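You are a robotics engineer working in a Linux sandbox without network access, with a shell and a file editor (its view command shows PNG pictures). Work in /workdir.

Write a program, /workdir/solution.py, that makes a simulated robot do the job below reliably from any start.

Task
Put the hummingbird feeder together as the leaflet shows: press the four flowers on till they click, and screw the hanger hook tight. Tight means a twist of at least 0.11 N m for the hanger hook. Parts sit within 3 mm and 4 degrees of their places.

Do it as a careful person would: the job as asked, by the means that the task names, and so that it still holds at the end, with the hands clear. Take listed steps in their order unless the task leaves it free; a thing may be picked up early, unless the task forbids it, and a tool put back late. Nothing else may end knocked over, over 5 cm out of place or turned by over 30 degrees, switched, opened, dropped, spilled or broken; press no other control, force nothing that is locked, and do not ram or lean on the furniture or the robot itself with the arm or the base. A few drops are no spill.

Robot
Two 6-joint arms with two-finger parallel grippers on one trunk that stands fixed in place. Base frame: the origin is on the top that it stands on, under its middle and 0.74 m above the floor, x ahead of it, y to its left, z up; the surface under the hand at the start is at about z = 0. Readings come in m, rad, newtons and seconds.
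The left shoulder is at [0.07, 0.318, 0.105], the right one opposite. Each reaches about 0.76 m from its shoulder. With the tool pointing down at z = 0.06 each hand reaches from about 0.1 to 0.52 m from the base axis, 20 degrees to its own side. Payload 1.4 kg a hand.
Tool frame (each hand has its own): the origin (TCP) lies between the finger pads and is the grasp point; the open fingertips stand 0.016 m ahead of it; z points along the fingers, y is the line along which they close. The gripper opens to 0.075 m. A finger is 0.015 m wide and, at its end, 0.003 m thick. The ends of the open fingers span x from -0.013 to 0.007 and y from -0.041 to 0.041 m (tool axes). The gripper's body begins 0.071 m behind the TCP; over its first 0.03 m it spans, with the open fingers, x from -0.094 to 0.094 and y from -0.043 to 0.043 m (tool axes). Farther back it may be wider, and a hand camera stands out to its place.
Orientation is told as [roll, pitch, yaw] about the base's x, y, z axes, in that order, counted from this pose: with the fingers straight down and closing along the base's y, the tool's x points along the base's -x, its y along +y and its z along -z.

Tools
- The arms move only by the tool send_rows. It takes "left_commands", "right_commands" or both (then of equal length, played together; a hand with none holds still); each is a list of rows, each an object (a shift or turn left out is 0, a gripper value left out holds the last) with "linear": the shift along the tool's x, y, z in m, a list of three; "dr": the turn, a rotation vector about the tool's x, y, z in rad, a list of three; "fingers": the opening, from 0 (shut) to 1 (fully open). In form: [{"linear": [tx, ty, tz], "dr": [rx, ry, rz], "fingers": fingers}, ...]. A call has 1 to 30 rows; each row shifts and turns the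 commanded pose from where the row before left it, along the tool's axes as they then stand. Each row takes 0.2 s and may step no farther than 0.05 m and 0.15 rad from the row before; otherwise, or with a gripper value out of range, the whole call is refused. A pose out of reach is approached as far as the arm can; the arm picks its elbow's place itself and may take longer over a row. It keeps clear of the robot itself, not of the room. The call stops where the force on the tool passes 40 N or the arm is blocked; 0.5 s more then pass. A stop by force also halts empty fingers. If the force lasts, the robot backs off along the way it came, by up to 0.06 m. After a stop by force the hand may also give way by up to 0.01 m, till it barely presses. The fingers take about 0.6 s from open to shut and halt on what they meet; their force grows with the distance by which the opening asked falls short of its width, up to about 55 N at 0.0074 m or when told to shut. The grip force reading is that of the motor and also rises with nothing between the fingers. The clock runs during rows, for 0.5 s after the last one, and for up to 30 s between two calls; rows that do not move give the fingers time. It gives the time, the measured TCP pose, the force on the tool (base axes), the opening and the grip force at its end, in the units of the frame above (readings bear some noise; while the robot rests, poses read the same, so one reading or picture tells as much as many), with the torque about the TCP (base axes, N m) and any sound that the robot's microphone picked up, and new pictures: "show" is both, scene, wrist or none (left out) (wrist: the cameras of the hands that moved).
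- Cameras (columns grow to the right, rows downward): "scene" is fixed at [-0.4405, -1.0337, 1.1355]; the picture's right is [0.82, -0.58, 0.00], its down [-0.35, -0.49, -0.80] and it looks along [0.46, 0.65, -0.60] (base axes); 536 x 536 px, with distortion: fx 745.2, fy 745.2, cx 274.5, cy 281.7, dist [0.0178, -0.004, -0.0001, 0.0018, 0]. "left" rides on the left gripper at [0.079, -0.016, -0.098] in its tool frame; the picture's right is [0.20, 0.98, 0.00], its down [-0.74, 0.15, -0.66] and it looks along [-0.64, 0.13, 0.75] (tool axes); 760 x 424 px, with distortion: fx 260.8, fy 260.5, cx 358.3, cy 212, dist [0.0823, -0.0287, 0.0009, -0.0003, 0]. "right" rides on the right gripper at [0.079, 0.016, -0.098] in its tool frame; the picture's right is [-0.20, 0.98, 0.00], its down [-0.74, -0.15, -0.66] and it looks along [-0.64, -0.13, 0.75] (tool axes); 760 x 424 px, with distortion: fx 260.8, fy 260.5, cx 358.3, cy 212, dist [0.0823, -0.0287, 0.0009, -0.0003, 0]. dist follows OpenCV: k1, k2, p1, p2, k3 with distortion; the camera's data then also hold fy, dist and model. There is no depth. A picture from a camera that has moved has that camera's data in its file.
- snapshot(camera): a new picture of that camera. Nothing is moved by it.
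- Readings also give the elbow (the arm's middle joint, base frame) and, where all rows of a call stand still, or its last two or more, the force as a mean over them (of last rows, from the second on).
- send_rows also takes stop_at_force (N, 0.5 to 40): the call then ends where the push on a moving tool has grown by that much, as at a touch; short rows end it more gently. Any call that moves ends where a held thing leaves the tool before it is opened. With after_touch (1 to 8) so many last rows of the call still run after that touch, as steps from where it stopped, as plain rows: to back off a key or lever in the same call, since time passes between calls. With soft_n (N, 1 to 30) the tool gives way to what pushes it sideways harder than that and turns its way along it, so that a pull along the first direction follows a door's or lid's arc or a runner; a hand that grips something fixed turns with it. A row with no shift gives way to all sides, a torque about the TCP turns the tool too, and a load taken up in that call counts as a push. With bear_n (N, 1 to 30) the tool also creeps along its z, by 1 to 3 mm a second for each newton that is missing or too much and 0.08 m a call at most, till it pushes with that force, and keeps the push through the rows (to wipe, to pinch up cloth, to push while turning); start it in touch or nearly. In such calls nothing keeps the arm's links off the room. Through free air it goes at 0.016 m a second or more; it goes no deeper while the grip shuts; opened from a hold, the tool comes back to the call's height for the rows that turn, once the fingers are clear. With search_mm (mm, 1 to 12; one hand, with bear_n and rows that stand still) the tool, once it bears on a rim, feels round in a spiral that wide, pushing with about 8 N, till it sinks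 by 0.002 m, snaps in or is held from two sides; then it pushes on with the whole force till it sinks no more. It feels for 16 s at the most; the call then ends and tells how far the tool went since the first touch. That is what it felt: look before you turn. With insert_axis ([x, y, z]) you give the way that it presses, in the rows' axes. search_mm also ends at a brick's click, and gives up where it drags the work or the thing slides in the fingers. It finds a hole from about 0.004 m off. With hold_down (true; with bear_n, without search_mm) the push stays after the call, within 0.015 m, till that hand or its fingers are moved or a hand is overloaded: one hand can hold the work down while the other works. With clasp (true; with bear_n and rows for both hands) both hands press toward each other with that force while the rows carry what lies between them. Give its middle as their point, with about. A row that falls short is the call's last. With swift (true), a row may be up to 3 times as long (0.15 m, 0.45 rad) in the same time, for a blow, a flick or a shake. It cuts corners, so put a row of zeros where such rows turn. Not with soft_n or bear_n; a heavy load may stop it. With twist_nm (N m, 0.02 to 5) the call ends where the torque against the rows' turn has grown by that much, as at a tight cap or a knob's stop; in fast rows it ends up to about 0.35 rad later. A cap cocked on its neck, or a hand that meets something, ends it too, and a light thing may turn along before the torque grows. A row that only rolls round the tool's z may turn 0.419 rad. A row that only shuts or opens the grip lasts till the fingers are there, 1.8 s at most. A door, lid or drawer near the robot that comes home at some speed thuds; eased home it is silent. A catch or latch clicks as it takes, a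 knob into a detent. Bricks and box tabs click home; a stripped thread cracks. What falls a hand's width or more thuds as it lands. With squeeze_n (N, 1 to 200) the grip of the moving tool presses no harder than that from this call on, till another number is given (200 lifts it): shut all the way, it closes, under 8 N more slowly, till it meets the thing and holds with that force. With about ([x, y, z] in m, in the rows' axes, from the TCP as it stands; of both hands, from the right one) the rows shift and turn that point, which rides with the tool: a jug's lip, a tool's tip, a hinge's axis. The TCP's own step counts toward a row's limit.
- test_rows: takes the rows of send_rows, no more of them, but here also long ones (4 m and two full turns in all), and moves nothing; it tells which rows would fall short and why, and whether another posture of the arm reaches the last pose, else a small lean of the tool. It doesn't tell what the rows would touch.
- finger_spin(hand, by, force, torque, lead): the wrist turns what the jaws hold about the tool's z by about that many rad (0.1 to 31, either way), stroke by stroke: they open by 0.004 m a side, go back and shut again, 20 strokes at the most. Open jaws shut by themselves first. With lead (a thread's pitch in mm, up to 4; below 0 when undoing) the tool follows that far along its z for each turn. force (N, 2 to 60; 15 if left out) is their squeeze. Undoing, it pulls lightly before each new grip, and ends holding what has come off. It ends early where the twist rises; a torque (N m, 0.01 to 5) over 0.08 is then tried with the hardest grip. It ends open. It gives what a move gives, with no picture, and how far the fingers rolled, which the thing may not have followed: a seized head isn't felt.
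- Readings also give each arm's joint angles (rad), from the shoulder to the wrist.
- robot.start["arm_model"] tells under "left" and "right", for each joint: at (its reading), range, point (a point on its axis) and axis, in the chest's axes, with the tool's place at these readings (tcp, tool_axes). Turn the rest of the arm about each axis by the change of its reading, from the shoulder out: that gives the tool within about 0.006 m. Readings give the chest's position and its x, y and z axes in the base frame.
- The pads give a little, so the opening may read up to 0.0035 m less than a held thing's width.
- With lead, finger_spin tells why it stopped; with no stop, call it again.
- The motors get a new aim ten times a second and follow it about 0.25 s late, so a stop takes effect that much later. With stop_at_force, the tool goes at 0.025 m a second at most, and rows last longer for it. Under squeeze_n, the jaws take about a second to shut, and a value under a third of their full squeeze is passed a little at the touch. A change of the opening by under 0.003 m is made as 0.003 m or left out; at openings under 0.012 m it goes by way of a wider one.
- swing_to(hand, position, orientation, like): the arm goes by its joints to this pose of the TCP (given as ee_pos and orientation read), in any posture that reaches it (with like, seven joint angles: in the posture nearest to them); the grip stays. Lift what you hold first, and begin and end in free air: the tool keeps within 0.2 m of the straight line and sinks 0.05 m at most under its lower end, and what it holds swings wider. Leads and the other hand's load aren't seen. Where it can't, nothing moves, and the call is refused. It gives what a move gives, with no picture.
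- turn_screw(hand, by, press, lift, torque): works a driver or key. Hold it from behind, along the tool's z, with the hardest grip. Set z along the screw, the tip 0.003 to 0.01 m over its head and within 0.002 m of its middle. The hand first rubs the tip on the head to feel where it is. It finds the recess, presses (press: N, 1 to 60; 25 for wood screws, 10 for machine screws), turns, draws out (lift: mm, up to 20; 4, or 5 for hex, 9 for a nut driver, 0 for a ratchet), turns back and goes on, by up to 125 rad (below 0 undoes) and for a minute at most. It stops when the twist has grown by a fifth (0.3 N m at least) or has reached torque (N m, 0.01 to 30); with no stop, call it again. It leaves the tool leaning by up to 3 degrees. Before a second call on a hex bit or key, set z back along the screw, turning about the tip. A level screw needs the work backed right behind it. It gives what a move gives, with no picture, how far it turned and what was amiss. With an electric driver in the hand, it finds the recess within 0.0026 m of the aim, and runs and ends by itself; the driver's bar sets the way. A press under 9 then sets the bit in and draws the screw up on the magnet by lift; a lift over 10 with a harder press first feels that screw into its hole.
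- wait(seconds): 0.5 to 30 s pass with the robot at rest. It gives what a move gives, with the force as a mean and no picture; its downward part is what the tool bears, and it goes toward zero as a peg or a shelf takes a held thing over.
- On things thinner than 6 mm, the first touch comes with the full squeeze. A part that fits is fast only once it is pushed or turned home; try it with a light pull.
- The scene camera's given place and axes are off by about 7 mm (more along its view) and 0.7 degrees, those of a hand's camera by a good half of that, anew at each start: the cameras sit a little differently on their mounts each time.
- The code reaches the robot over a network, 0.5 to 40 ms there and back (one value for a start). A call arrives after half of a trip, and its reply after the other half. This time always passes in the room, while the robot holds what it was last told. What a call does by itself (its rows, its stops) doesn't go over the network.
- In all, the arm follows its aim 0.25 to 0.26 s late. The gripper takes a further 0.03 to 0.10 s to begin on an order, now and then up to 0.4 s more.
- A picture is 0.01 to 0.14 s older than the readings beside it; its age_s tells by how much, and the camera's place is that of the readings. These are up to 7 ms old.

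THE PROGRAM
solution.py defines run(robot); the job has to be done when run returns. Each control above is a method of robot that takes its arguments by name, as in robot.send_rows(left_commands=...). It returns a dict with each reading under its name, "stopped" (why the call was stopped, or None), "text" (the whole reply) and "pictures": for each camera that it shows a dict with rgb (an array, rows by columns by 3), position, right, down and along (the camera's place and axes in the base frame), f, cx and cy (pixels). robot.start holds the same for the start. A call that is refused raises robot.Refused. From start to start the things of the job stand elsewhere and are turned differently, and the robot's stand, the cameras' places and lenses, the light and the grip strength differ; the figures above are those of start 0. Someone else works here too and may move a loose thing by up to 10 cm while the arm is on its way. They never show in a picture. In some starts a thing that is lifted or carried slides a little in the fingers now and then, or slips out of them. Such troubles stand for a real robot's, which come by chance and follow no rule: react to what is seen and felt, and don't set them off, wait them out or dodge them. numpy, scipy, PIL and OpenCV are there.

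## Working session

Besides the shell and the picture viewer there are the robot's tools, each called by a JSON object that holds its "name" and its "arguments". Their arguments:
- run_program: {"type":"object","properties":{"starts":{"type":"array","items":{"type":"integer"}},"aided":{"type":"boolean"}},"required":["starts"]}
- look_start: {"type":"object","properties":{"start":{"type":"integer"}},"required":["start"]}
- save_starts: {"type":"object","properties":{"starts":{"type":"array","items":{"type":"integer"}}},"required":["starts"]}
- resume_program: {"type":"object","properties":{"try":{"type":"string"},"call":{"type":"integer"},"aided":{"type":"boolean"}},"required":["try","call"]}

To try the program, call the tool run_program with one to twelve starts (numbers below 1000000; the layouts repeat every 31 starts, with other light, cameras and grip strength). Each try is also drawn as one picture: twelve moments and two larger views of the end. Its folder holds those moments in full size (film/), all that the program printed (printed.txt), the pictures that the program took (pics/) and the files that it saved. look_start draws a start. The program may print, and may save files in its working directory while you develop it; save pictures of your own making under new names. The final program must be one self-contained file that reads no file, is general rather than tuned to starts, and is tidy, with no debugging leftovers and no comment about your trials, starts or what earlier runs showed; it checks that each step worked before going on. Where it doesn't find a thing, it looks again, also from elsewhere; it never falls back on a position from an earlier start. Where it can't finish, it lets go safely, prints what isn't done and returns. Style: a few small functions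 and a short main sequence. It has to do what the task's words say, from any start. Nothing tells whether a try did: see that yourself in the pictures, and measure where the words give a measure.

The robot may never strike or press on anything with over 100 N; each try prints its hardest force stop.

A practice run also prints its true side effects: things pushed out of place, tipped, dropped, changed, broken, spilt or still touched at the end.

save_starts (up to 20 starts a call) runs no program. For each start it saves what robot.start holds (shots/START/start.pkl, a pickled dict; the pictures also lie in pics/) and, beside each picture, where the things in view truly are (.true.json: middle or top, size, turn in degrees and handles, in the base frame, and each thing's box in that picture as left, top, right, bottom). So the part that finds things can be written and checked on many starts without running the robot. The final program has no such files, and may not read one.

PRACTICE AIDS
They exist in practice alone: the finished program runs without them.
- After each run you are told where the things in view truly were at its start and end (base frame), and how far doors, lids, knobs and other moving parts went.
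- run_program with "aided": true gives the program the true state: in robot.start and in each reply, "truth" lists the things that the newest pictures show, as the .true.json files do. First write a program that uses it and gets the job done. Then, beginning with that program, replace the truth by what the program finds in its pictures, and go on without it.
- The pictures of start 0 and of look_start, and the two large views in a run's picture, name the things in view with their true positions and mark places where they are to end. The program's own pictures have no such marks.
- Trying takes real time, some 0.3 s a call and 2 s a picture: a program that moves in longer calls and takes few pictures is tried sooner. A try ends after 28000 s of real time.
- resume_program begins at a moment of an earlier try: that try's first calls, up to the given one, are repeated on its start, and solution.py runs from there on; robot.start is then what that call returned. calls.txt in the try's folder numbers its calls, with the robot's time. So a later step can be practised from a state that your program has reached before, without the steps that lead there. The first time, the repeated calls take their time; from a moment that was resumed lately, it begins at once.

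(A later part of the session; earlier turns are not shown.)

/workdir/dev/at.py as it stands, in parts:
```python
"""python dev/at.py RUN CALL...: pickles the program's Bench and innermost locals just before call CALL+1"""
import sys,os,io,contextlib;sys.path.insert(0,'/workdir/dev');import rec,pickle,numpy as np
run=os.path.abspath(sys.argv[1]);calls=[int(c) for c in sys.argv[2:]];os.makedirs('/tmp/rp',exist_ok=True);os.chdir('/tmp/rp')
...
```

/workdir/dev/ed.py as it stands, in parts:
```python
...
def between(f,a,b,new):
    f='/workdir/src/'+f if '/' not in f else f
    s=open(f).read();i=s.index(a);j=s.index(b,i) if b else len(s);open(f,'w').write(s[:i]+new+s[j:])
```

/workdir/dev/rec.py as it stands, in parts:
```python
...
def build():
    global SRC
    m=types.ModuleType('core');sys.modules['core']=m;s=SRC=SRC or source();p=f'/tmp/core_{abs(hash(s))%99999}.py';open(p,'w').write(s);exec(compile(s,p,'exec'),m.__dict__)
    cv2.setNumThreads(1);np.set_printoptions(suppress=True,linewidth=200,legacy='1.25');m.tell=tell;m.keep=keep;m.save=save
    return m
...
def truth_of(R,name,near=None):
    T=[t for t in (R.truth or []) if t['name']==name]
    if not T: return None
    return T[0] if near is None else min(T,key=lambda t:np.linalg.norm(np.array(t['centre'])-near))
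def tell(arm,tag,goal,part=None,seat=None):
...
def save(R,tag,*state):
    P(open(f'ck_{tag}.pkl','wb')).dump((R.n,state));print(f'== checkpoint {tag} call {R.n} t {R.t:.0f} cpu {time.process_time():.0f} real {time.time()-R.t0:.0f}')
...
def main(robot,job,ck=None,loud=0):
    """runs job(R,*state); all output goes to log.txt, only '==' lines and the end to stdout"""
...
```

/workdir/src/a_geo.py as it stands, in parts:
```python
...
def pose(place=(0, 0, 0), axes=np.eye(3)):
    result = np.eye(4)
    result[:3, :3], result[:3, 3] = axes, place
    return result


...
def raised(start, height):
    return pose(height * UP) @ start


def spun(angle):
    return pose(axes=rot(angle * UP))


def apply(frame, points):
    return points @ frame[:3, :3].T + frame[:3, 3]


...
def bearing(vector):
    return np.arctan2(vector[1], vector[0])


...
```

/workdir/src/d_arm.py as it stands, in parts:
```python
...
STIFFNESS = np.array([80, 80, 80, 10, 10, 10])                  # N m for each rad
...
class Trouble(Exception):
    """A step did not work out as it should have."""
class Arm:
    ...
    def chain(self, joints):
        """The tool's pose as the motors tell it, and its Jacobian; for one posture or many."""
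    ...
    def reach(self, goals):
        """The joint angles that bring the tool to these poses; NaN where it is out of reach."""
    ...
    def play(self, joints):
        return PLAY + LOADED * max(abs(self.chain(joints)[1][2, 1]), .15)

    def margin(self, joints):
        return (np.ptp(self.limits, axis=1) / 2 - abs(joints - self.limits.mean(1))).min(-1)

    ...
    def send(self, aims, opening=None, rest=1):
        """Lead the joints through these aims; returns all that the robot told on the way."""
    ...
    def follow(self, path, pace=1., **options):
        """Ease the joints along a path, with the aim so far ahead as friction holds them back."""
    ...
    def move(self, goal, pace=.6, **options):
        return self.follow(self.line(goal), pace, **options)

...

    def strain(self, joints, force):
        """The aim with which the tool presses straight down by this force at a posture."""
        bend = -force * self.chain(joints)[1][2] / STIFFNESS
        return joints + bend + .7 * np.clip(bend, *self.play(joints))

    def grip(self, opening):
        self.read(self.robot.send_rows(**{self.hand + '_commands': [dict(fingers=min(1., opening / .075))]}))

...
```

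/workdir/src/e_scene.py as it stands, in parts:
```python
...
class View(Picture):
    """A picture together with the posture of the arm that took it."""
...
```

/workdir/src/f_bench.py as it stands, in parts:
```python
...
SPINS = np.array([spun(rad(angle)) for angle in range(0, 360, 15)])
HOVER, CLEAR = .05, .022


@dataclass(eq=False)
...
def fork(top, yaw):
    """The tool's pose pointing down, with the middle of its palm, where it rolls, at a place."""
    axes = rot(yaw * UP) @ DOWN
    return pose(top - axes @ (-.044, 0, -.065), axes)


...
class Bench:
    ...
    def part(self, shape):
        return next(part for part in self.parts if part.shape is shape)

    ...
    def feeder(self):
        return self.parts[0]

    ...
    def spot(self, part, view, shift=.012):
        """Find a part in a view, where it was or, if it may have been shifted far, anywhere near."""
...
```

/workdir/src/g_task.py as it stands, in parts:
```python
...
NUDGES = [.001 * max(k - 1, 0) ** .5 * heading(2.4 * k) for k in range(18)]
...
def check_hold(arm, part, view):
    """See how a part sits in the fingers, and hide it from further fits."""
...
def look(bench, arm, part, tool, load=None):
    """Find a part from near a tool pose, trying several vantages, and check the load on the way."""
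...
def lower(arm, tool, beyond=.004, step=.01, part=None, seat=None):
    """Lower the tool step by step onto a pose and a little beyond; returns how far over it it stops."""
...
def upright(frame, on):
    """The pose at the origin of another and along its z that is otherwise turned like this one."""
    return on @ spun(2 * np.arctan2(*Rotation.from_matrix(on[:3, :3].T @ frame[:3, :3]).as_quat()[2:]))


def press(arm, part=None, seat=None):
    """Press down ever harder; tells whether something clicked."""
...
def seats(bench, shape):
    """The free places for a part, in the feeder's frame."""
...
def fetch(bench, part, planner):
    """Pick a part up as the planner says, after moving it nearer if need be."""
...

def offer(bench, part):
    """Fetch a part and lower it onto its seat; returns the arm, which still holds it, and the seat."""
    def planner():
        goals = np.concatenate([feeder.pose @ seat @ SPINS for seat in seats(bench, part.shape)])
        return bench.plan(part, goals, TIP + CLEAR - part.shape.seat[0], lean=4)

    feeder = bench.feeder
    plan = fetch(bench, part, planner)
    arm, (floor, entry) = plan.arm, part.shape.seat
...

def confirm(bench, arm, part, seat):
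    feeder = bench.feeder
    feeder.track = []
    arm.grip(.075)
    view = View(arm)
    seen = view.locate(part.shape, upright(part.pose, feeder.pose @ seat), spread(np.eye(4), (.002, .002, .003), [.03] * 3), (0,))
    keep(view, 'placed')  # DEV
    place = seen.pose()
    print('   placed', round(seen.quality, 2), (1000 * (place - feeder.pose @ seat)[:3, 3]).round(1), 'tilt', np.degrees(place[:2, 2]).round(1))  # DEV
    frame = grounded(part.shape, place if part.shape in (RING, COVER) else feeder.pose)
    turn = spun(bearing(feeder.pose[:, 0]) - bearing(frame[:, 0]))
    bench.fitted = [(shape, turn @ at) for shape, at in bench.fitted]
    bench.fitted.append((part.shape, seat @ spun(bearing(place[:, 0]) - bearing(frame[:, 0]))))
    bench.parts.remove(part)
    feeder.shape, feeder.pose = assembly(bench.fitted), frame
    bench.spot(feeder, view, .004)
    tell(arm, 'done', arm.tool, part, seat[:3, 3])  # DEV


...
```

```bash
cd /workdir && cat > /tmp/e.py <<'E'
import sys;sys.path.insert(0,'/workdir/dev');from ed import *
between('d_arm.py',"    def strain(self","    def grip(",'''    def strain(self, joints, force, point=(0, 0, 0)):
        """The aim with which a point of the tool presses straight down by this force at a posture."""
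        tool, slope = self.chain(joints)
        bend = -force * (slope[2] + np.cross(slope[3:].T, tool[:3, :3] @ point)[:, 2]) / STIFFNESS
        return joints + bend + .7 * np.clip(bend, *self.play(joints))

''')
sub('f_bench.py',"pose(top - axes @ (-.044, 0, -.065), axes)","pose(top - axes @ ROLL, axes)")
sub('f_bench.py',"HOVER, CLEAR = .05, .022\n","HOVER, CLEAR = .05, .022\nROLL = np.array([-.044, 0, -.065])      # where the wrist's roll axis leaves the palm\n")
between('g_task.py',"def offer(bench, part):","def confirm(",'''def sight(bench, arm, part):
    """Look at the held part over the feeder; returns where it is from the feeder's foot."""
    view = View(arm)
    check_hold(arm, part, view)
    bench.spot(bench.feeder, view, .004)
    return apply(inv(bench.feeder.pose), (arm.tool @ arm.held)[:3, 3])


def start_thread(bench, arm, hook):
    """If the held hook has gone over the rod's tip, give it a first turn; tells whether it is on."""
    offset = sight(bench, arm, hook)
    print('   offset', (1000 * offset).round(1))  # DEV
    if norm(offset[:2]) > .003:
        return False
    axis = pose((arm.tool @ arm.held)[:3, 3])
    tools = np.array([raised(axis @ spun(-angle) @ inv(axis) @ arm.tool, -.002) for angle in np.arange(1, 7) / 10])
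    path = arm.reach(tools)
    arm.follow(path[arm.margin(path) > .1], .6)
    offset = sight(bench, arm, hook)
    print('   offset', (1000 * offset).round(1))  # DEV
    tell(arm, 'turned', tools[-1], hook, np.zeros(3))  # DEV
    return norm(offset[:2]) < .0014


def offer(bench, part):
    """Fetch a part and lower it onto its seat; returns the arm, which still holds it, and the seat."""
    def planner():
        goals = np.concatenate([feeder.pose @ seat @ SPINS for seat in seats(bench, part.shape)])
        return bench.plan(part, goals, TIP + CLEAR - floor, lean=4)

    def goal(height):
        return upright(plan.release @ arm.held, feeder.pose @ raised(seat, height - floor)) @ inv(arm.held)

    feeder, (floor, entry) = bench.feeder, part.shape.seat
    plan = fetch(bench, part, planner)
    arm = plan.arm
    seat = min(seats(bench, part.shape), key=lambda seat: norm((feeder.pose @ seat - plan.release @ arm.held)[:3, 3]))
    for nudges in np.reshape(NUDGES, (3, -1, 3)):
        look(bench, arm, feeder, goal(TIP + CLEAR), part)
        arm.move(goal(TIP + CLEAR))
        for nudge in nudges:
            arm.move(pose(nudge) @ goal(entry + .014), .4)
            sight(bench, arm, part)
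            height = lower(arm, pose(nudge) @ goal(floor), part=part, seat=seat[:3, 3])
            if part.shape is STANDING:
                done = start_thread(bench, arm, part)
            else:
                done = height < .0055 and (part.shape is not FLOWER or press(arm, part, seat[:3, 3]))
            if done:
                return arm, seat
            if part.shape is FLOWER and height > .0055:
                arm.held = inv(arm.tool) @ raised(arm.tool @ arm.held, np.clip(entry - floor - height, -.003, .003))
            arm.move(raised(arm.tool, .008), .4)
        arm.move(goal(TIP + CLEAR), .4)
    raise Trouble(f'the {part.shape.name} does not go on')


''')
E
python /tmp/e.py; cat > solution.py <<'E'
import sys; sys.path.insert(0,'/workdir/dev')
import rec
C=rec.build();from core import *
rec.LIMIT[0]=300
def tr(R): 
    h=rec.truth_of(R,'hanger hook');d=rec.truth_of(R,'nectar dish')
    return (h and (h['centre'][:2],h['yaw'],h['tilt'],h['foot_top_z'][0]),d and (d['centre'][:2],d['yaw'],d['tilt']))
def job(R,B):
    hook=B.part(STANDING)
    arm,seat=offer(B,hook);rec.save(R,'on',B,arm)
    arm.grip(.075);hook.pose=arm.tool@arm.held;print(tr(R))
    top=apply(B.feeder.pose,.211*UP);yaw=bearing(arm.tool[:,1])-np.pi/2
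    arm.follow([arm.reach(fork(top+.008*UP,yaw))],.5);v=View(arm);print(tr(R),arm.joints.round(2));B.spot(B.feeder,v,.004)
    rec.save(R,'fork',B,arm)
    sg=-np.sign(arm.chain(arm.joints)[1][5,5]);print('sign',sg)
    for k in range(12):
        top=apply(B.feeder.pose,.211*UP);yaw=bearing(arm.tool[:,1])-np.pi/2
        print('touch',lower(arm,fork(top,yaw),.008,.008))
        arm.send(np.linspace(arm.aim,np.r_[arm.strain(arm.joints,12,ROLL)[:5],arm.aim[5]],4)[1:]);arm.grip(0)
        print('stroke',k,arm.opening,arm.reply[arm.hand+'_contact_force'],tr(R))
        q0=arm.joints[5]
        for q in np.arange(q0,sg*1.57,sg*.39)[1:].tolist()+[sg*1.57]:
            t=arm.send([np.r_[arm.aim[:5],x] for x in np.linspace(arm.aim[5],q,5)[1:]],rest=2)
            print('  q %.2f lag %.0f'%(q,1e3*sg*(arm.aim-arm.joints)[5]),arm.reply[arm.hand+'_moment'][2],arm.reply[arm.hand+'_contact_force'][2],tr(R),[l for l in t.split('\n') if 'heard' in l])
        big=sg*(arm.aim-arm.joints)[5]>.035
        arm.send([np.r_[arm.aim[:5],arm.joints[5]]]);arm.grip(.075);arm.move(raised(arm.tool,.008),.4)
        arm.follow([arm.joints-sg*np.pi*np.eye(6)[5]]);v=View(arm);B.spot(B.feeder,v,.012);print(tr(R));rec.save(R,f's{k}',B,arm)
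        if big: break
def run(robot):
    rec.main(robot,job,'/workdir/runs/017_start29/ck_stood.pkl')
E
```

```text
(no output)
```

{"name": "resume_program", "arguments": {"try": "017_start29", "call": 192, "aided": true}}

```text
start 29: the program ran to its end; ended at 369 s after 66 calls; force stops 1, the hardest at 40 N; side effects: hf hanger is still touched; picture: runs/021_start29/film.png
truly, at the start (base frame, m): nectar dish middle [0.307, -0.22, 0.048], turned 62.0 degrees; perch ring middle [0.308, 0.002, 0.006], turned -87.0 degrees; feeder cover middle [0.411, -0.469, 0.015], turned 3.0 degrees; ant moat middle [0.065, -0.089, 0.013], turned -171.0 degrees; feeder flower middle [0.148, -0.248, 0.008], turned -89.0 degrees; feeder flower middle [0.174, -0.451, 0.008], turned 106.0 degrees; feeder flower middle [0.103, -0.536, 0.008], turned 165.0 degrees; feeder flower middle [0.294, -0.484, 0.008], turned 34.0 degrees; hanger hook middle [0.367, 0.19, 0.011], turned -42.0 degrees; yellow plant label middle [0.391, 0.35, 0.03], turned -90.0 degrees; pink plant label middle [0.389, 0.39, 0.03], turned -90.0 degrees; purple pot middle [0.302, 0.362, 0.037], turned -90.0 degrees; hook block middle [0.416, 0.186, 0.01], turned -102.0 degrees; purple plant label middle [0.389, 0.43, 0.03], turned -90.0 degrees; label stand middle [0.39, 0.41, 0.011], turned -90.0 degrees; blue plant label middle [0.389, 0.47, 0.03], turned -90.0 degrees
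truly, at the end (base frame, m): nectar dish middle [0.258, -0.171, 0.048], turned 58.0 degrees; perch ring middle [0.258, -0.17, 0.024], turned -85.0 degrees; feeder cover middle [0.258, -0.171, 0.05], turned 34.0 degrees; ant moat middle [0.258, -0.17, 0.077], turned 57.0 degrees; feeder flower middle [0.148, -0.248, 0.008], turned -89.0 degrees; feeder flower middle [0.174, -0.451, 0.008], turned 106.0 degrees; feeder flower middle [0.103, -0.536, 0.008], turned 165.0 degrees; feeder flower middle [0.296, -0.492, 0.008], turned 13.0 degrees; hanger hook middle [0.258, -0.171, 0.153], turned 131.0 degrees; blue pot middle [0.215, 0.362, 0.037], turned -90.0 degrees; purple pot middle [0.302, 0.362, 0.037], turned -90.0 degrees; pink pot middle [0.215, 0.45, 0.037], turned -90.0 degrees; yellow pot middle [0.302, 0.45, 0.037], turned -90.0 degrees; yellow plant label middle [0.391, 0.35, 0.03], turned -90.0 degrees; pink plant label middle [0.389, 0.39, 0.03], turned -90.0 degrees; purple plant label middle [0.389, 0.43, 0.03], turned -90.0 degrees
on@233 fork@239 s0@253
    raise Trouble(f'the {self.hand} arm was stopped: {reason}')
core.Trouble: the right arm was stopped: stopped in row 2 (right hand): the held thing left the tool; the commanded pose is now the measured one
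```

```bash
cd /workdir; cut -c1-160 runs/021_start29/log.txt | tail -n +8 | head -150
```

```text
   vantage [0.   0.06 0.  ] -0.62
   held 0.96 [  0.9   0.5  -0.   -2.1 -11.   -3.8]
   spot feeder 0.72 0.72 [0.2 1.5 1.9]
   held 0.86 [   0.2   -0.1   -0.   -65.6   17.8 -183.9]
   spot feeder 0.84 0.84 [-0.5 -2.3 -0.1]
  [218 317s] down 4 e[-1.1 -1.  -2. ] 0.6d f[4 2 4] w3.1 | true z 98 tilt 0 off [-2 -1] dish [0.255, -0.177] t0
  [219 319s] down -4 e[-2.6 -2.1  4.1] 0.4d f[3 0 8] w3.1 | true z 96 tilt 0 off [-3 -2] dish [0.255, -0.177] t0
   held 0.9 [ 0.3  0.  -0.4 -6.1 19.7 -6. ]
   spot feeder 0.83 0.83 [ 0.   0.5 -0.3]
   offset [-2.4 -2.6 94.8]
   held 0.9 [ -0.1   0.1   0.2 -11.8   2.8 -28. ]
   spot feeder 0.83 0.83 [1.1 0.4 0.6]
  [227 326s] down 5 e[-1.4 -1.3 -4. ] 0.9d f[5 2 4] w3.1 | true z 96 tilt 1 off [-2 -1] dish [0.255, -0.177] t0
  [228 327s] down -4 e[-2.6 -1.   3.2] 0.3d f[ 3  2 10] w3.1 | true z 95 tilt 1 off [-2  1] dish [0.254, -0.178] t1
   held 0.89 [ 0.7  0.4 -0.4  0.4  3.2 16.5]
   spot feeder 0.86 0.86 [-2.7 -0.1  1.3]
   offset [ 0.2  0.3 92.1]
   held 0.81 [ 0.4 -0.5 -0.5 41.3 -5.6 81.4]
   spot feeder 0.89 0.89 [ 1.6 -0.2 -0.8]
   offset [-0.3  0.3 92.7]
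  [233 333s] turned e[ 1.2 -1.1  1.3] 5.9d f[-1 -4 -3] w3.1 | true z 94 tilt 1 off [-2  1] dish [0.255, -0.178] t1
== checkpoint on call 233 t 333 cpu 2 real 104
(([0.255, -0.178], 157.0, 0, 0.094), ([0.255, -0.178], 61.0, 0))
(([0.255, -0.178], 157.0, 0, 0.094), ([0.255, -0.178], 61.0, 0)) [ 0.58 -0.17  1.85  1.43  1.56  0.9 ]
   spot feeder 0.7 0.7 [-1.9 -0.5  0.1]
== checkpoint fork call 239 t 340 cpu 3 real 114
sign 1.0
  [240 341s] down -1 e[-2.  -2.2  0.3] 0.5d f[0 2 7] w74.6 
  [241 342s] down -8 e[-1.8 -1.9  7.5] 0.5d f[ 1 -1 13] w74.4 
touch -0.000529671441914091
stroke 0 0.006 [0.5, 1.3, 0.7] (([0.255, -0.177], 153.0, 0, 0.094), ([0.255, -0.177], 61.0, 0))
  q 1.29 lag 30 0.13 1.2 (([0.255, -0.177], 153.0, 0, 0.094), ([0.255, -0.177], 61.0, 0)) []
  q 1.57 lag 31 0.12 1.7 (([0.255, -0.177], 141.0, 0, 0.094), ([0.255, -0.177], 61.0, 0)) []
   spot feeder 0.83 0.83 [2.6 3.8 0.8]
(([0.255, -0.177], 141.0, 0, 0.094), ([0.255, -0.177], 61.0, 0))
== checkpoint s0 call 253 t 362 cpu 3 real 152
  [254 364s] down 21 e[10.4  7.8 19.8] 6.4d f[-2 -3 -4] w74.6  stops so far: 1, the hardest at 40 N
touch 0.04039777104861672
stroke 1 0.0005 [0.1, 1.1, 0.8] (([0.259, -0.172], 131.0, 1, 0.094), ([0.258, -0.171], 58.0, 1))
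[]
Traceback (most recent call last):
  File "/workdir/dev/rec.py", line 93, in main
    with contextlib.redirect_stdout(out): job(R,*state)
                                          ~~~^^^^^^^^^^
  File "solution.py", line 23, in job
    t=arm.send([np.r_[arm.aim[:5],x] for x in np.linspace(arm.aim[5],q,5)[1:]],rest=2)
  File "/tmp/core_5872.py", line 467, in send
    raise Trouble(f'the {self.hand} arm was stopped: {reason}')
core.Trouble: the right arm was stopped: stopped in row 2 (right hand): the held thing left the tool; the commanded pose is now the measured one
```

```bash
cd /workdir; ls; ls src dev runs; wc -l src/*.py; cat solution.py
```

```text
dev
pics
runs
shots
solution.py
src
start0
dev:
__pycache__
a.png
at.py
b.png
c0.png
c17.png
ctl.py
d1.py
ed.py
f1.py
f2.py
f3.py
f4.py
fing.npy
fing.py
fo.py
h1.py
k1.py
kin.py
l1.py
l2.py
lay.png
lay.py
lib.py
m1.png
mont.py
obs5.pkl
off.py
p1.py
p2.py
p3.py
p4.py
p5.py
r1.py
rec.py
s1.py
s2.py
s3.py
s4.py
s5.py
shapes.py
sil.py
t1.py
t2.py
t3.py
t4.py
t5.py
t6.py
u1.py
u2.py
u3.py
u4.py
u5.py
u6.py
vis.py

runs:
002_start1
004_start1
005_start29
006_start29
007_start29
008_start0
008_start12
008_start17
008_start24
008_start30
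008_start7
009_start1
009_start22
009_start29
009_start5
010_start1
010_start14
010_start22
010_start5
011_start1
012_start1
013_start1
013_start22
014_start1
014_start22
014_start29
015_start29
016_start29
017_start29
018_start29
019_start29
020_start29
021_start29

src:
a_geo.py
b_shape.py
c_view.py
d_arm.py
e_scene.py
f_bench.py
g_task.py
   63 src/a_geo.py
  111 src/b_shape.py
  155 src/c_view.py
  217 src/d_arm.py
  199 src/e_scene.py
  232 src/f_bench.py
  230 src/g_task.py
 1207 total
import sys; sys.path.insert(0,'/workdir/dev')
import rec
C=rec.build();from core import *
rec.LIMIT[0]=300
def tr(R): 
    h=rec.truth_of(R,'hanger hook');d=rec.truth_of(R,'nectar dish')
    return (h and (h['centre'][:2],h['yaw'],h['tilt'],h['foot_top_z'][0]),d and (d['centre'][:2],d['yaw'],d['tilt']))
def job(R,B):
    hook=B.part(STANDING)
    arm,seat=offer(B,hook);rec.save(R,'on',B,arm)
    arm.grip(.075);hook.pose=arm.tool@arm.held;print(tr(R))
    top=apply(B.feeder.pose,.211*UP);yaw=bearing(arm.tool[:,1])-np.pi/2
    arm.follow([arm.reach(fork(top+.008*UP,yaw))],.5);v=View(arm);print(tr(R),arm.joints.round(2));B.spot(B.feeder,v,.004)
    rec.save(R,'fork',B,arm)
    sg=-np.sign(arm.chain(arm.joints)[1][5,5]);print('sign',sg)
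    for k in range(12):
        top=apply(B.feeder.pose,.211*UP);yaw=bearing(arm.tool[:,1])-np.pi/2
        print('touch',lower(arm,fork(top,yaw),.008,.008))
        arm.send(np.linspace(arm.aim,np.r_[arm.strain(arm.joints,12,ROLL)[:5],arm.aim[5]],4)[1:]);arm.grip(0)
        print('stroke',k,arm.opening,arm.reply[arm.hand+'_contact_force'],tr(R))
        q0=arm.joints[5]
        for q in np.arange(q0,sg*1.57,sg*.39)[1:].tolist()+[sg*1.57]:
            t=arm.send([np.r_[arm.aim[:5],x] for x in np.linspace(arm.aim[5],q,5)[1:]],rest=2)
            print('  q %.2f lag %.0f'%(q,1e3*sg*(arm.aim-arm.joints)[5]),arm.reply[arm.hand+'_moment'][2],arm.reply[arm.hand+'_contact_force'][2],tr(R),[l for l in t.split('\n') if 'heard' in l])
        big=sg*(arm.aim-arm.joints)[5]>.035
        arm.send([np.r_[arm.aim[:5],arm.joints[5]]]);arm.grip(.075);arm.move(raised(arm.tool,.008),.4)
        arm.follow([arm.joints-sg*np.pi*np.eye(6)[5]]);v=View(arm);B.spot(B.feeder,v,.012);print(tr(R));rec.save(R,f's{k}',B,arm)
        if big: break
def run(robot):
    rec.main(robot,job,'/workdir/runs/017_start29/ck_stood.pkl')
```

```bash
cd /workdir; cat src/a_geo.py src/b_shape.py src/d_arm.py
```

```text
from dataclasses import dataclass, replace
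from functools import cached_property, lru_cache

import cv2
import numpy as np
from scipy.linalg import block_diag
from scipy.spatial.transform import Rotation

norm, inv, rad = np.linalg.norm, np.linalg.inv, np.radians
UP = np.array([0., 0., 1.])
DOWN = np.diag([-1., 1., -1.])


# ---------------------------------------------------------------- poses (4 x 4 matrices)

def rot(vector):
    return cv2.Rodrigues(np.array(vector, float))[0]


def rotvec(matrix):
    return Rotation.from_matrix(matrix).as_rotvec()


def pose(place=(0, 0, 0), axes=np.eye(3)):
    result = np.eye(4)
    result[:3, :3], result[:3, 3] = axes, place
    return result


def moved(start, step):
    """The pose shifted by step[:3] and turned about its own origin by step[3:]."""
    return pose(start[:3, 3] + step[:3], rot(step[3:]) @ start[:3, :3])


def gap(start, end):
    """The step that takes one pose to the other."""
    return np.r_[end[:3, 3] - start[:3, 3], rotvec(end[:3, :3] @ start[:3, :3].T)]


def raised(start, height):
    return pose(height * UP) @ start


def spun(angle):
    return pose(axes=rot(angle * UP))


def apply(frame, points):
    return points @ frame[:3, :3].T + frame[:3, 3]


def heading(angle):
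    return np.array([np.cos(angle), np.sin(angle), 0])


def bearing(vector):
    return np.arctan2(vector[1], vector[0])


def wrap(angle, period=2 * np.pi):
    return (angle + period / 2) % period - period / 2


# ---------------------------------------------------------------- shapes (given in mm, as convex pieces)

def lathe(*profile, at=(0, 0), corners=32):
    turns = np.arange(corners) * 2 * np.pi / corners
    return np.concatenate([np.c_[at[0] + r * np.cos(turns), at[1] + r * np.sin(turns), np.full(corners, z)]
                           for r, z in profile]) / 1000


def band(inner, outer, low, high):
    cuts = lathe((inner, low), (outer, low), (inner, high), (outer, high), corners=64).reshape(4, -1, 3)
    return [np.r_[cuts[:, k - 1], cuts[:, k]] for k in range(64)]


def box(xs, ys, zs):
    return np.array([[x, y, z] for x in xs for y in ys for z in zs]) / 1000


def around(piece, count):
    return [piece @ rot(2 * np.pi * k / count * UP).T for k in range(count)]


def wire(radius, path):
    ball = lathe((.7 * radius, -.7 * radius), (radius, 0), (.7 * radius, .7 * radius), corners=8)
    return [np.r_[ball + a, ball + b] for a, b in zip(path, path[1:])]


def lifted(pieces, height):
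    return [piece + height * UP for piece in pieces]


def jaws(opening):
    """Both fingers, from cuts along the tool's z: front edge, outer face, back edge, inner face."""
    cuts = [np.array([[front, 0, z], [front, outer, z], [back, inner, z]]) / 1000 + [0, opening / 2, 0]
            for z, front, outer, back, inner in FINGER]
    return [np.r_[a, b] * [1, side, 1] for a, b in zip(cuts, cuts[1:]) for side in (1, -1)]


def hand(opening):
    """Points all over the hand: fingers, palm, camera and wrist."""
    blocks = [box(np.linspace(-94, 7, 6), np.linspace(-75, 75, 7), (-71, -95)),
              box((50, 80, 105), (-38, 0, 38), (-85, -115)), box((-85, -44, 0), (-40, 0, 40), (-130, -180))]
    return np.concatenate(jaws(opening) + blocks)


@dataclass(eq=False)
class Shape:
    name: str
    layers: list            # (colour, pieces); each layer hides those after it
    holes: list = ()        # rims of dark holes
    turns: tuple = (0,)     # turns about its axis, in degrees, from which a fit is started
    radius: float = 0
    vague: float = .003     # the share by which its size may seem to differ
    sign: tuple = ()        # to search by: colour, its contrast, inner and outer radius, heights
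    grip: tuple = ()        # height of the fingertips, width, and gap of the open fingers
    seat: tuple = ()        # its height on the feeder, and the height at which it may first touch

    @property
    def pieces(self):
        return [piece for _, pieces in self.layers for piece in pieces]


FINGER = [(16, 6.4, 2.5, -5.4, .1), (12, 6.3, 3.5, -9, 0), (2, 6.3, 5.2, -18.1, .15), (-11, 6.5, 7.4, -29.8, .9),
          (-25, 6.6, 13, -42.5, 1.7), (-40, 6.6, 19.3, -56.1, 2.7), (-71, 6.6, 32, -84, 4.6)]
PALM = box((7, -90), (-80, 80), (-45, -90))
LEDGE, RIM, BRIM, FLAT, HUB, PEG, TIP = .018, .04, .0353, .0109, .0285, .0182, .096
BANDS = band(93, 98, 0, 10.5) + band(68.2, 72, 0, 10.3)
LID = [lathe((72, 0), (72, 8.7), (69.5, 10.9), corners=64), lathe((16, 10), (16, 27.5), (15, 28.5))]
LID += around(lathe((5, 10), (5, 18.2), at=(47.6, 0), corners=12), 4)
PORTS = around(lathe((1.75, 18.2), at=(47.6, 0), corners=12), 4)
ROD = [lathe((4.7, 2.3), (4.7, 88.7)), lathe((2.8, 85), (2.8, 95), (2, 96))]
LOOP = [(.0133 * np.cos(a), 0, .1018 + .0133 * np.sin(a)) for a in np.linspace(-.8, 3.73, 10)]

DISH = Shape('nectar dish', [('yellow', ROD),
                             ('pale', [lathe((62, 0), (67, 15), corners=64),
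                                       lathe((72.5, 14.4), (72.5, 18), corners=64),
                                       lathe((67.3, 18), (67.3, 40), corners=64)])],
             radius=.0725, sign=('yellow', .2, 0, .005, (.02, .045, .07)), grip=(.065, .0095, .04))
RING = Shape('perch ring', [('red', BANDS + around(box((70, 94), (-3, 3), (2.4, 8.3)), 8))], turns=range(0, 45, 9),
             radius=.098, sign=('red', .33, .068, .098, (.006,)), grip=(.002, .0045, .021), seat=(LEDGE, RIM))
COVER = Shape('feeder cover', [('red', LID)], [lathe((5.7, 28.5), corners=12)] + PORTS, turns=range(0, 90, 10),
              radius=.072, sign=('red', .33, 0, .072, (.008,)), grip=(.0135, .0325, .052), seat=(BRIM, TIP))
FLOWER = Shape('feeder flower', [('yellow', [lathe((8.9, 0), (8.9, 12))]
                                  + around(lathe((6.6, 14.8), (6.6, 15.8), at=(9.5, 0)), 5))],
               [lathe((1.7, 11.5), corners=12)], turns=range(0, 72, 18),
               radius=.015, vague=.15, sign=('yellow', .33, 0, .015, (.012,)), grip=(.004, .028, .05),
               seat=(BRIM + FLAT, BRIM + PEG))
MOAT = Shape('ant moat', [('green', [lathe((24.6, 0), (25.5, 23), corners=48), lathe((9.5, 20), (9.5, 25.5))])],
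             [lathe((5.7, 25.5), corners=12)],
             radius=.0255, vague=.015, sign=('green', .33, 0, .026, (.013,)), grip=(.007, .05, .075), seat=(BRIM + HUB, TIP))
HOOK = Shape('hanger hook', [('yellow', [lathe((7.8, 0), (7.8, 15)), lathe((8, 11.5), (12.4, 13), (12.4, 26), (2, 30.5))]
                              + wire(1.75, [(0, 0, .025), (0, 0, .0845)] + LOOP))], turns=range(0, 360, 30),
             radius=.07, sign=('yellow', .2, 0, .013, (.014,)), grip=(.003, .003, .024), seat=(TIP - .002, TIP))
STANDING = replace(HOOK, radius=.016, sign=('yellow', .2, 0, .012, (.012, .024)), grip=(.079, .003, .045))


def assembly(fitted):
    """The feeder's shape with these parts on the dish; fitted holds each one's shape and pose on it."""
    def placed(kind):
        return [apply(seat, piece) for shape, seat in fitted if shape is kind for piece in shape.pieces]

    covered = bool(placed(COVER))
    floor = max([0] + [piece[:, 2].max() for piece in placed(COVER) + placed(MOAT)])
    flowers = [seat[:2, 3] for shape, seat in fitted if shape is FLOWER]
    ports = [port for port in PORTS if covered and all(norm(port[0, :2] - at) > .02 for at in flowers)]
    rod = [np.maximum(piece, (-1, -1, floor)) for piece in ROD if piece[:, 2].max() > floor]
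    layers = [('yellow', placed(STANDING) or rod), ('green', placed(MOAT)),
              ('yellow', placed(FLOWER)), ('red', placed(COVER) + placed(RING))]
    return Shape('feeder', [layer for layer in layers if layer[1]], lifted(ports, BRIM), radius=RING.radius,
                 turns=range(0, 360, 10), sign=('red', .3, 0 if covered else .068, .098, (.028,)), grip=DISH.grip)


# ---------------------------------------------------------------- the arms

JOINTS = [0, 1, 3, 4, 5, 6]                                     # the third listed joint is fixed
PLAY = np.array([[-.006, 0, -.023, -.024, -.019, -.015],        # how far friction holds a joint back, each way
                 [.006, 0, .016, .021, .019, .015]])
LOADED = np.outer([-.085, .07], [0, 1, 0, 0, 0, 0])             # and how much more for each metre of lever
STIFFNESS = np.array([80, 80, 80, 10, 10, 10])                  # N m for each rad
BACKLASH = np.array([.004, .0013, .001, .0022, .0022, .003])    # between a motor and its link
SAG = np.array([0, .035, .02, .035, .025, 0])                   # rad for each metre of lever
ERRORS = np.repeat([.035, .002, .006, .0015, .004], [6, 3, 3, 3, 3])   # spread: joints, base, flange
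MOUNTS = dict(left=pose((.0787, -.0162, -.0974), rot((-.5995, -.488, 1.3035))),
              right=pose((.0787, .0162, -.0974), rot((-.5149, -.6325, 1.6897))))
REST = np.array([-.3, -.3, 1.75, 1.45, 1.57, 0])


class Trouble(Exception):
    """A step did not work out as it should have."""


class Arm:
    """One arm, steered by its joint angles, with a model of how its tool differs from the readings."""

    def __init__(self, robot, hand):
        self.robot, self.hand, self.side = robot, hand, 1 if hand == 'left' else -1
        model, chest = robot.start['arm_model'][hand], np.array(robot.start['chest position'])
        self.zero, self.limits, axes, points = (
            np.array(model[key])[JOINTS] for key in ('at', 'range', 'axis', 'point'))
        self.axes, self.points = axes / norm(axes, axis=1, keepdims=True), points + chest
        self.twists = np.zeros((6, 4, 4))
        self.twists[:, :3, :3] = np.cross(np.eye(3), self.axes[:, None])
        self.twists[:, :3, 3] = np.cross(self.points, self.axes)
        self.end = pose(model['tcp'] + chest, rot(rotvec(np.transpose(model['tool_axes']))))
        self.base = self.points[0] * [1, 1, 0]
        self.errors, self.mount, self.held, self.aim = np.zeros(len(ERRORS)), MOUNTS[hand], None, None
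        self.camera, self.barred = Picture(robot.start['pictures'][hand]), np.full((1, 6), 9.)
        self.read(robot.start)

    def chain(self, joints):
        """The tool's pose as the motors tell it, and its Jacobian; for one posture or many."""
        angles = (joints - self.zero)[..., None, None]
        frames = np.eye(4) + np.sin(angles) * self.twists + (1 - np.cos(angles)) * (self.twists @ self.twists)
        for k in range(1, 6):
            frames[..., k, :, :] = frames[..., k - 1, :, :] @ frames[..., k, :, :]
        tool = frames[..., 5, :, :] @ self.end
        axes, points = ((frames[..., :3, :3] @ x[..., None])[..., 0] for x in (self.axes, self.points))
        shifts = np.cross(axes, tool[..., None, :3, 3] - points - frames[..., :3, 3])
        return tool, np.concatenate([shifts, axes], -1).swapaxes(-1, -2)

    def model(self, joints, lead=0, change=0):
        """The tool's true pose, with the aim ahead of the joints by lead, and its Jacobian."""
        slope, errors = self.chain(joints)[1], self.errors + change
        bent = joints + errors[:6] - SAG * slope[..., 2, :] - BACKLASH * np.clip(lead / .008, -1, 1)
        return moved(np.eye(4), errors[6:12]) @ self.chain(bent)[0] @ moved(np.eye(4), errors[12:]), slope

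    @staticmethod
    def invert(forward, goal, joints, count=6):
        """The joint angles for a pose, or for its place alone by the first three; NaN if there are none."""
        for _ in range(20):
            frame, slope = forward(joints)
            turn = np.cross(frame[..., :3, :3], goal[..., :3, :3], axis=-2).sum(-1) / 2
            miss = np.concatenate([goal[..., :3, 3] - frame[..., :3, 3], turn], -1)[..., :count, None]
            if abs(miss).max() < 2e-5:
                break
            slope = slope[..., :count, :] * (np.arange(6) < count)
            across = slope.swapaxes(-1, -2)
            step = np.linalg.solve(across @ slope + 1e-6 * np.eye(6), across @ miss)[..., 0]
            joints = joints + step / np.maximum(1, 2 * abs(step).max(-1, keepdims=True))
        error = abs(frame - goal)[..., 0 if count == 6 else 3:].max((-1, -2))
        return np.where(error[..., None] < 1e-3, joints, np.nan)

    def reach(self, goals):
        """The joint angles that bring the tool to these poses; NaN where it is out of reach."""
        way = goals[..., :3, 3] - self.base
        guess = np.zeros(way.shape[:-1] + (6,)) + [0, .4, 1.4, 1.2, np.pi / 2, 0]
        guess[..., 0] = -self.side * np.arctan2(way[..., 1], way[..., 0])
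        joints = self.invert(self.model, goals, guess)
        free = (self.margin(joints) > .04) & (norm(joints[..., None, :] - self.barred, axis=-1).min(-1) > .3)
        return np.where(free[..., None], joints, np.nan)

    def play(self, joints):
        return PLAY + LOADED * max(abs(self.chain(joints)[1][2, 1]), .15)

    def margin(self, joints):
        return (np.ptp(self.limits, axis=1) / 2 - abs(joints - self.limits.mean(1))).min(-1)

    @property
    def tool(self):
        return self.model(self.joints, self.aim - self.joints)[0]

    def read(self, reply):
        self.reply, self.opening = reply, reply[self.hand + '_grip_width']
        axes = Rotation.from_euler('xyz', reply[self.hand + '_orientation']).as_matrix() @ DOWN
        joints = np.array(reply[self.hand + '_joint angles'])[JOINTS]
        finer = self.invert(self.chain, pose(reply[self.hand + '_ee_pos'], axes), joints)
        self.joints = finer if abs(finer - joints).max() < .02 else joints
        if self.aim is None:
            self.aim = self.joints

    def relax(self):
        """Put the aim where the joints are, so that it is known again."""
        self.aim = self.joints
        self.read(self.robot.swing_to(hand=self.hand, position=self.reply[self.hand + '_ee_pos'],
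                                      orientation=self.reply[self.hand + '_orientation']))

    def rows(self, postures):
        frames = self.chain(np.array(postures))[0]
        steps = [gap(np.eye(4), inv(a) @ b) for a, b in zip(frames, frames[1:])]
        return [dict(linear=step[:3].tolist(), dr=step[3:].tolist()) for step in steps]

    def allows(self, joints):
        """Whether the arm can take a posture without meeting the robot."""
        rows = self.rows(np.linspace(self.aim, joints, 8))
        if '7 (row' in self.robot.test_rows(**{self.hand + '_commands': rows})['text']:
            print('   barred', joints.round(2))  # DEV
            self.barred = np.r_[self.barred, [joints]]
            return False
        return True

    def send(self, aims, opening=None, rest=1):
        """Lead the joints through these aims; returns all that the robot told on the way."""
        rows, told = [], ''
        for aim in np.clip(aims, self.limits[:, 0] + .002, self.limits[:, 1] - .002):
            for count in range(2, 200):
                steps = self.rows(np.linspace(self.aim, aim, count))
                if all(norm(step['linear']) < .049 and norm(step['dr']) < .149 for step in steps):
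                    break
            rows, self.aim = rows + steps, aim
        if opening is not None:
            rows[0]['fingers'] = min(1., opening / .075)
        rows += [{}] * rest
        for first in range(0, len(rows), 30):
            self.read(self.robot.send_rows(**{self.hand + '_commands': rows[first:first + 30]}))
            told += self.reply['text']
            if self.reply['stopped'] or 'out of reach' in self.reply['text']:
                reason = self.reply['stopped'] or 'out of reach'
                print([line for line in self.reply['text'].split('\n') if 'out of' in line])  # DEV
                self.relax()
                raise Trouble(f'the {self.hand} arm was stopped: {reason}')
        return told

    def follow(self, path, pace=1., **options):
        """Ease the joints along a path, with the aim so far ahead as friction holds them back."""
        path = np.array([self.joints, *path])
        if np.isnan(path).any():
            raise Trouble(f'the {self.hand} arm cannot reach that far')
        steps = np.diff(path, axis=0)
        motion = (self.chain(path[1:])[1] @ steps[..., None])[..., 0]
        effort = np.max([norm(motion[:, :3], axis=1) / .04, norm(motion[:, 3:], axis=1) / .13,
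                         abs(steps).max(1) / .13], 0)
        marks = np.r_[0, np.cumsum(effort + 1e-6)]
        shares = (1 - np.cos(np.linspace(0, np.pi, int(1.5 * marks[-1] / pace) + 3))) / 2
        path = np.transpose([np.interp(shares * marks[-1], marks, angles) for angles in path.T])
        lead, aims = self.aim - self.joints, []
        for last, joints in zip(path, path[1:]):
            lead = np.clip(lead + 12 * (joints - last), *self.play(joints))
            aims.append(joints + lead)
        return self.send(aims, **options)

    def line(self, goal):
        """The joints' path for a straight way of the tool to a pose."""
        start, path, lead = self.tool, [self.joints], self.aim - self.joints
        way = gap(start, goal)
        count = int(max(norm(way[:3]) / .02, norm(way[3:]) / .1)) + 1
        for share in np.arange(1, count + 1) / count:
            path.append(self.invert(lambda at: self.model(at, lead), moved(start, share * way), path[-1]))
            if np.isnan(path[-1]).any():
                break
            lead = np.clip(lead + 12 * (path[-1] - path[-2]), *self.play(path[-1]))
        return path[1:]

    def move(self, goal, pace=.6, **options):
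        return self.follow(self.line(goal), pace, **options)

    def travel(self, joints, height, **options):
        """Go to a posture by a way that keeps the tool this high, and near the arm's base if it is long."""
        def climb(posture):
            way = self.model(posture)[0][:3, 3] - self.base
            radius, top = np.hypot(*way[:2]), max(way[2], height)
            return [np.r_[radius, bearing(way), way[2], posture],
                    np.r_[radius - .3 * (top - way[2]) * (radius > .4), bearing(way), top, posture],
                    np.r_[np.clip(radius, .2, .34), bearing(way), top, posture]]

        corners = climb(self.joints) + climb(joints)[::-1]
        if abs(corners[0][1] - corners[-1][1]) < .45:
            del corners[2:4]
        stops = np.concatenate([np.linspace(a, b, 7)[1:] for a, b in zip(corners, corners[1:])])
        goals = np.array([pose(self.base + r * heading(angle) + z * UP) for r, angle, z in stops[:, :3]])
        path = stops[:, 3:]
        for _ in range(4):
            wrist = np.clip(stops[:, 4:7].sum(1) - path[:, 1:3].sum(1), -1.45, 1.45)
            path = self.invert(self.model, goals, np.c_[path[:, :3], wrist, path[:, 4:]], 3)
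        self.follow([*path[self.margin(path) > .02], joints], **options)

    def strain(self, joints, force, point=(0, 0, 0)):
        """The aim with which a point of the tool presses straight down by this force at a posture."""
        tool, slope = self.chain(joints)
        bend = -force * (slope[2] + np.cross(slope[3:].T, tool[:3, :3] @ point)[:, 2]) / STIFFNESS
        return joints + bend + .7 * np.clip(bend, *self.play(joints))

    def grip(self, opening):
        self.read(self.robot.send_rows(**{self.hand + '_commands': [dict(fingers=min(1., opening / .075))]}))

    def screen(self, load=()):
        """The mask of what the hand and the pieces of its load hide from its camera."""
        pieces = jaws(self.opening) + [PALM] + [apply(self.held, piece) for piece in load]
        return grown(self.camera.paint(pieces, inv(self.mount))[0], 3)

    def picture(self):
        """A picture from the hand's camera, taken once the arm stands still."""
        for _ in range(4):
            before = self.joints
            self.read(self.robot.wait(seconds=.5))
            if abs(self.joints - before).max() < .0015:
                break
        return self.robot.snapshot(camera=self.hand)['pictures'][self.hand]
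```

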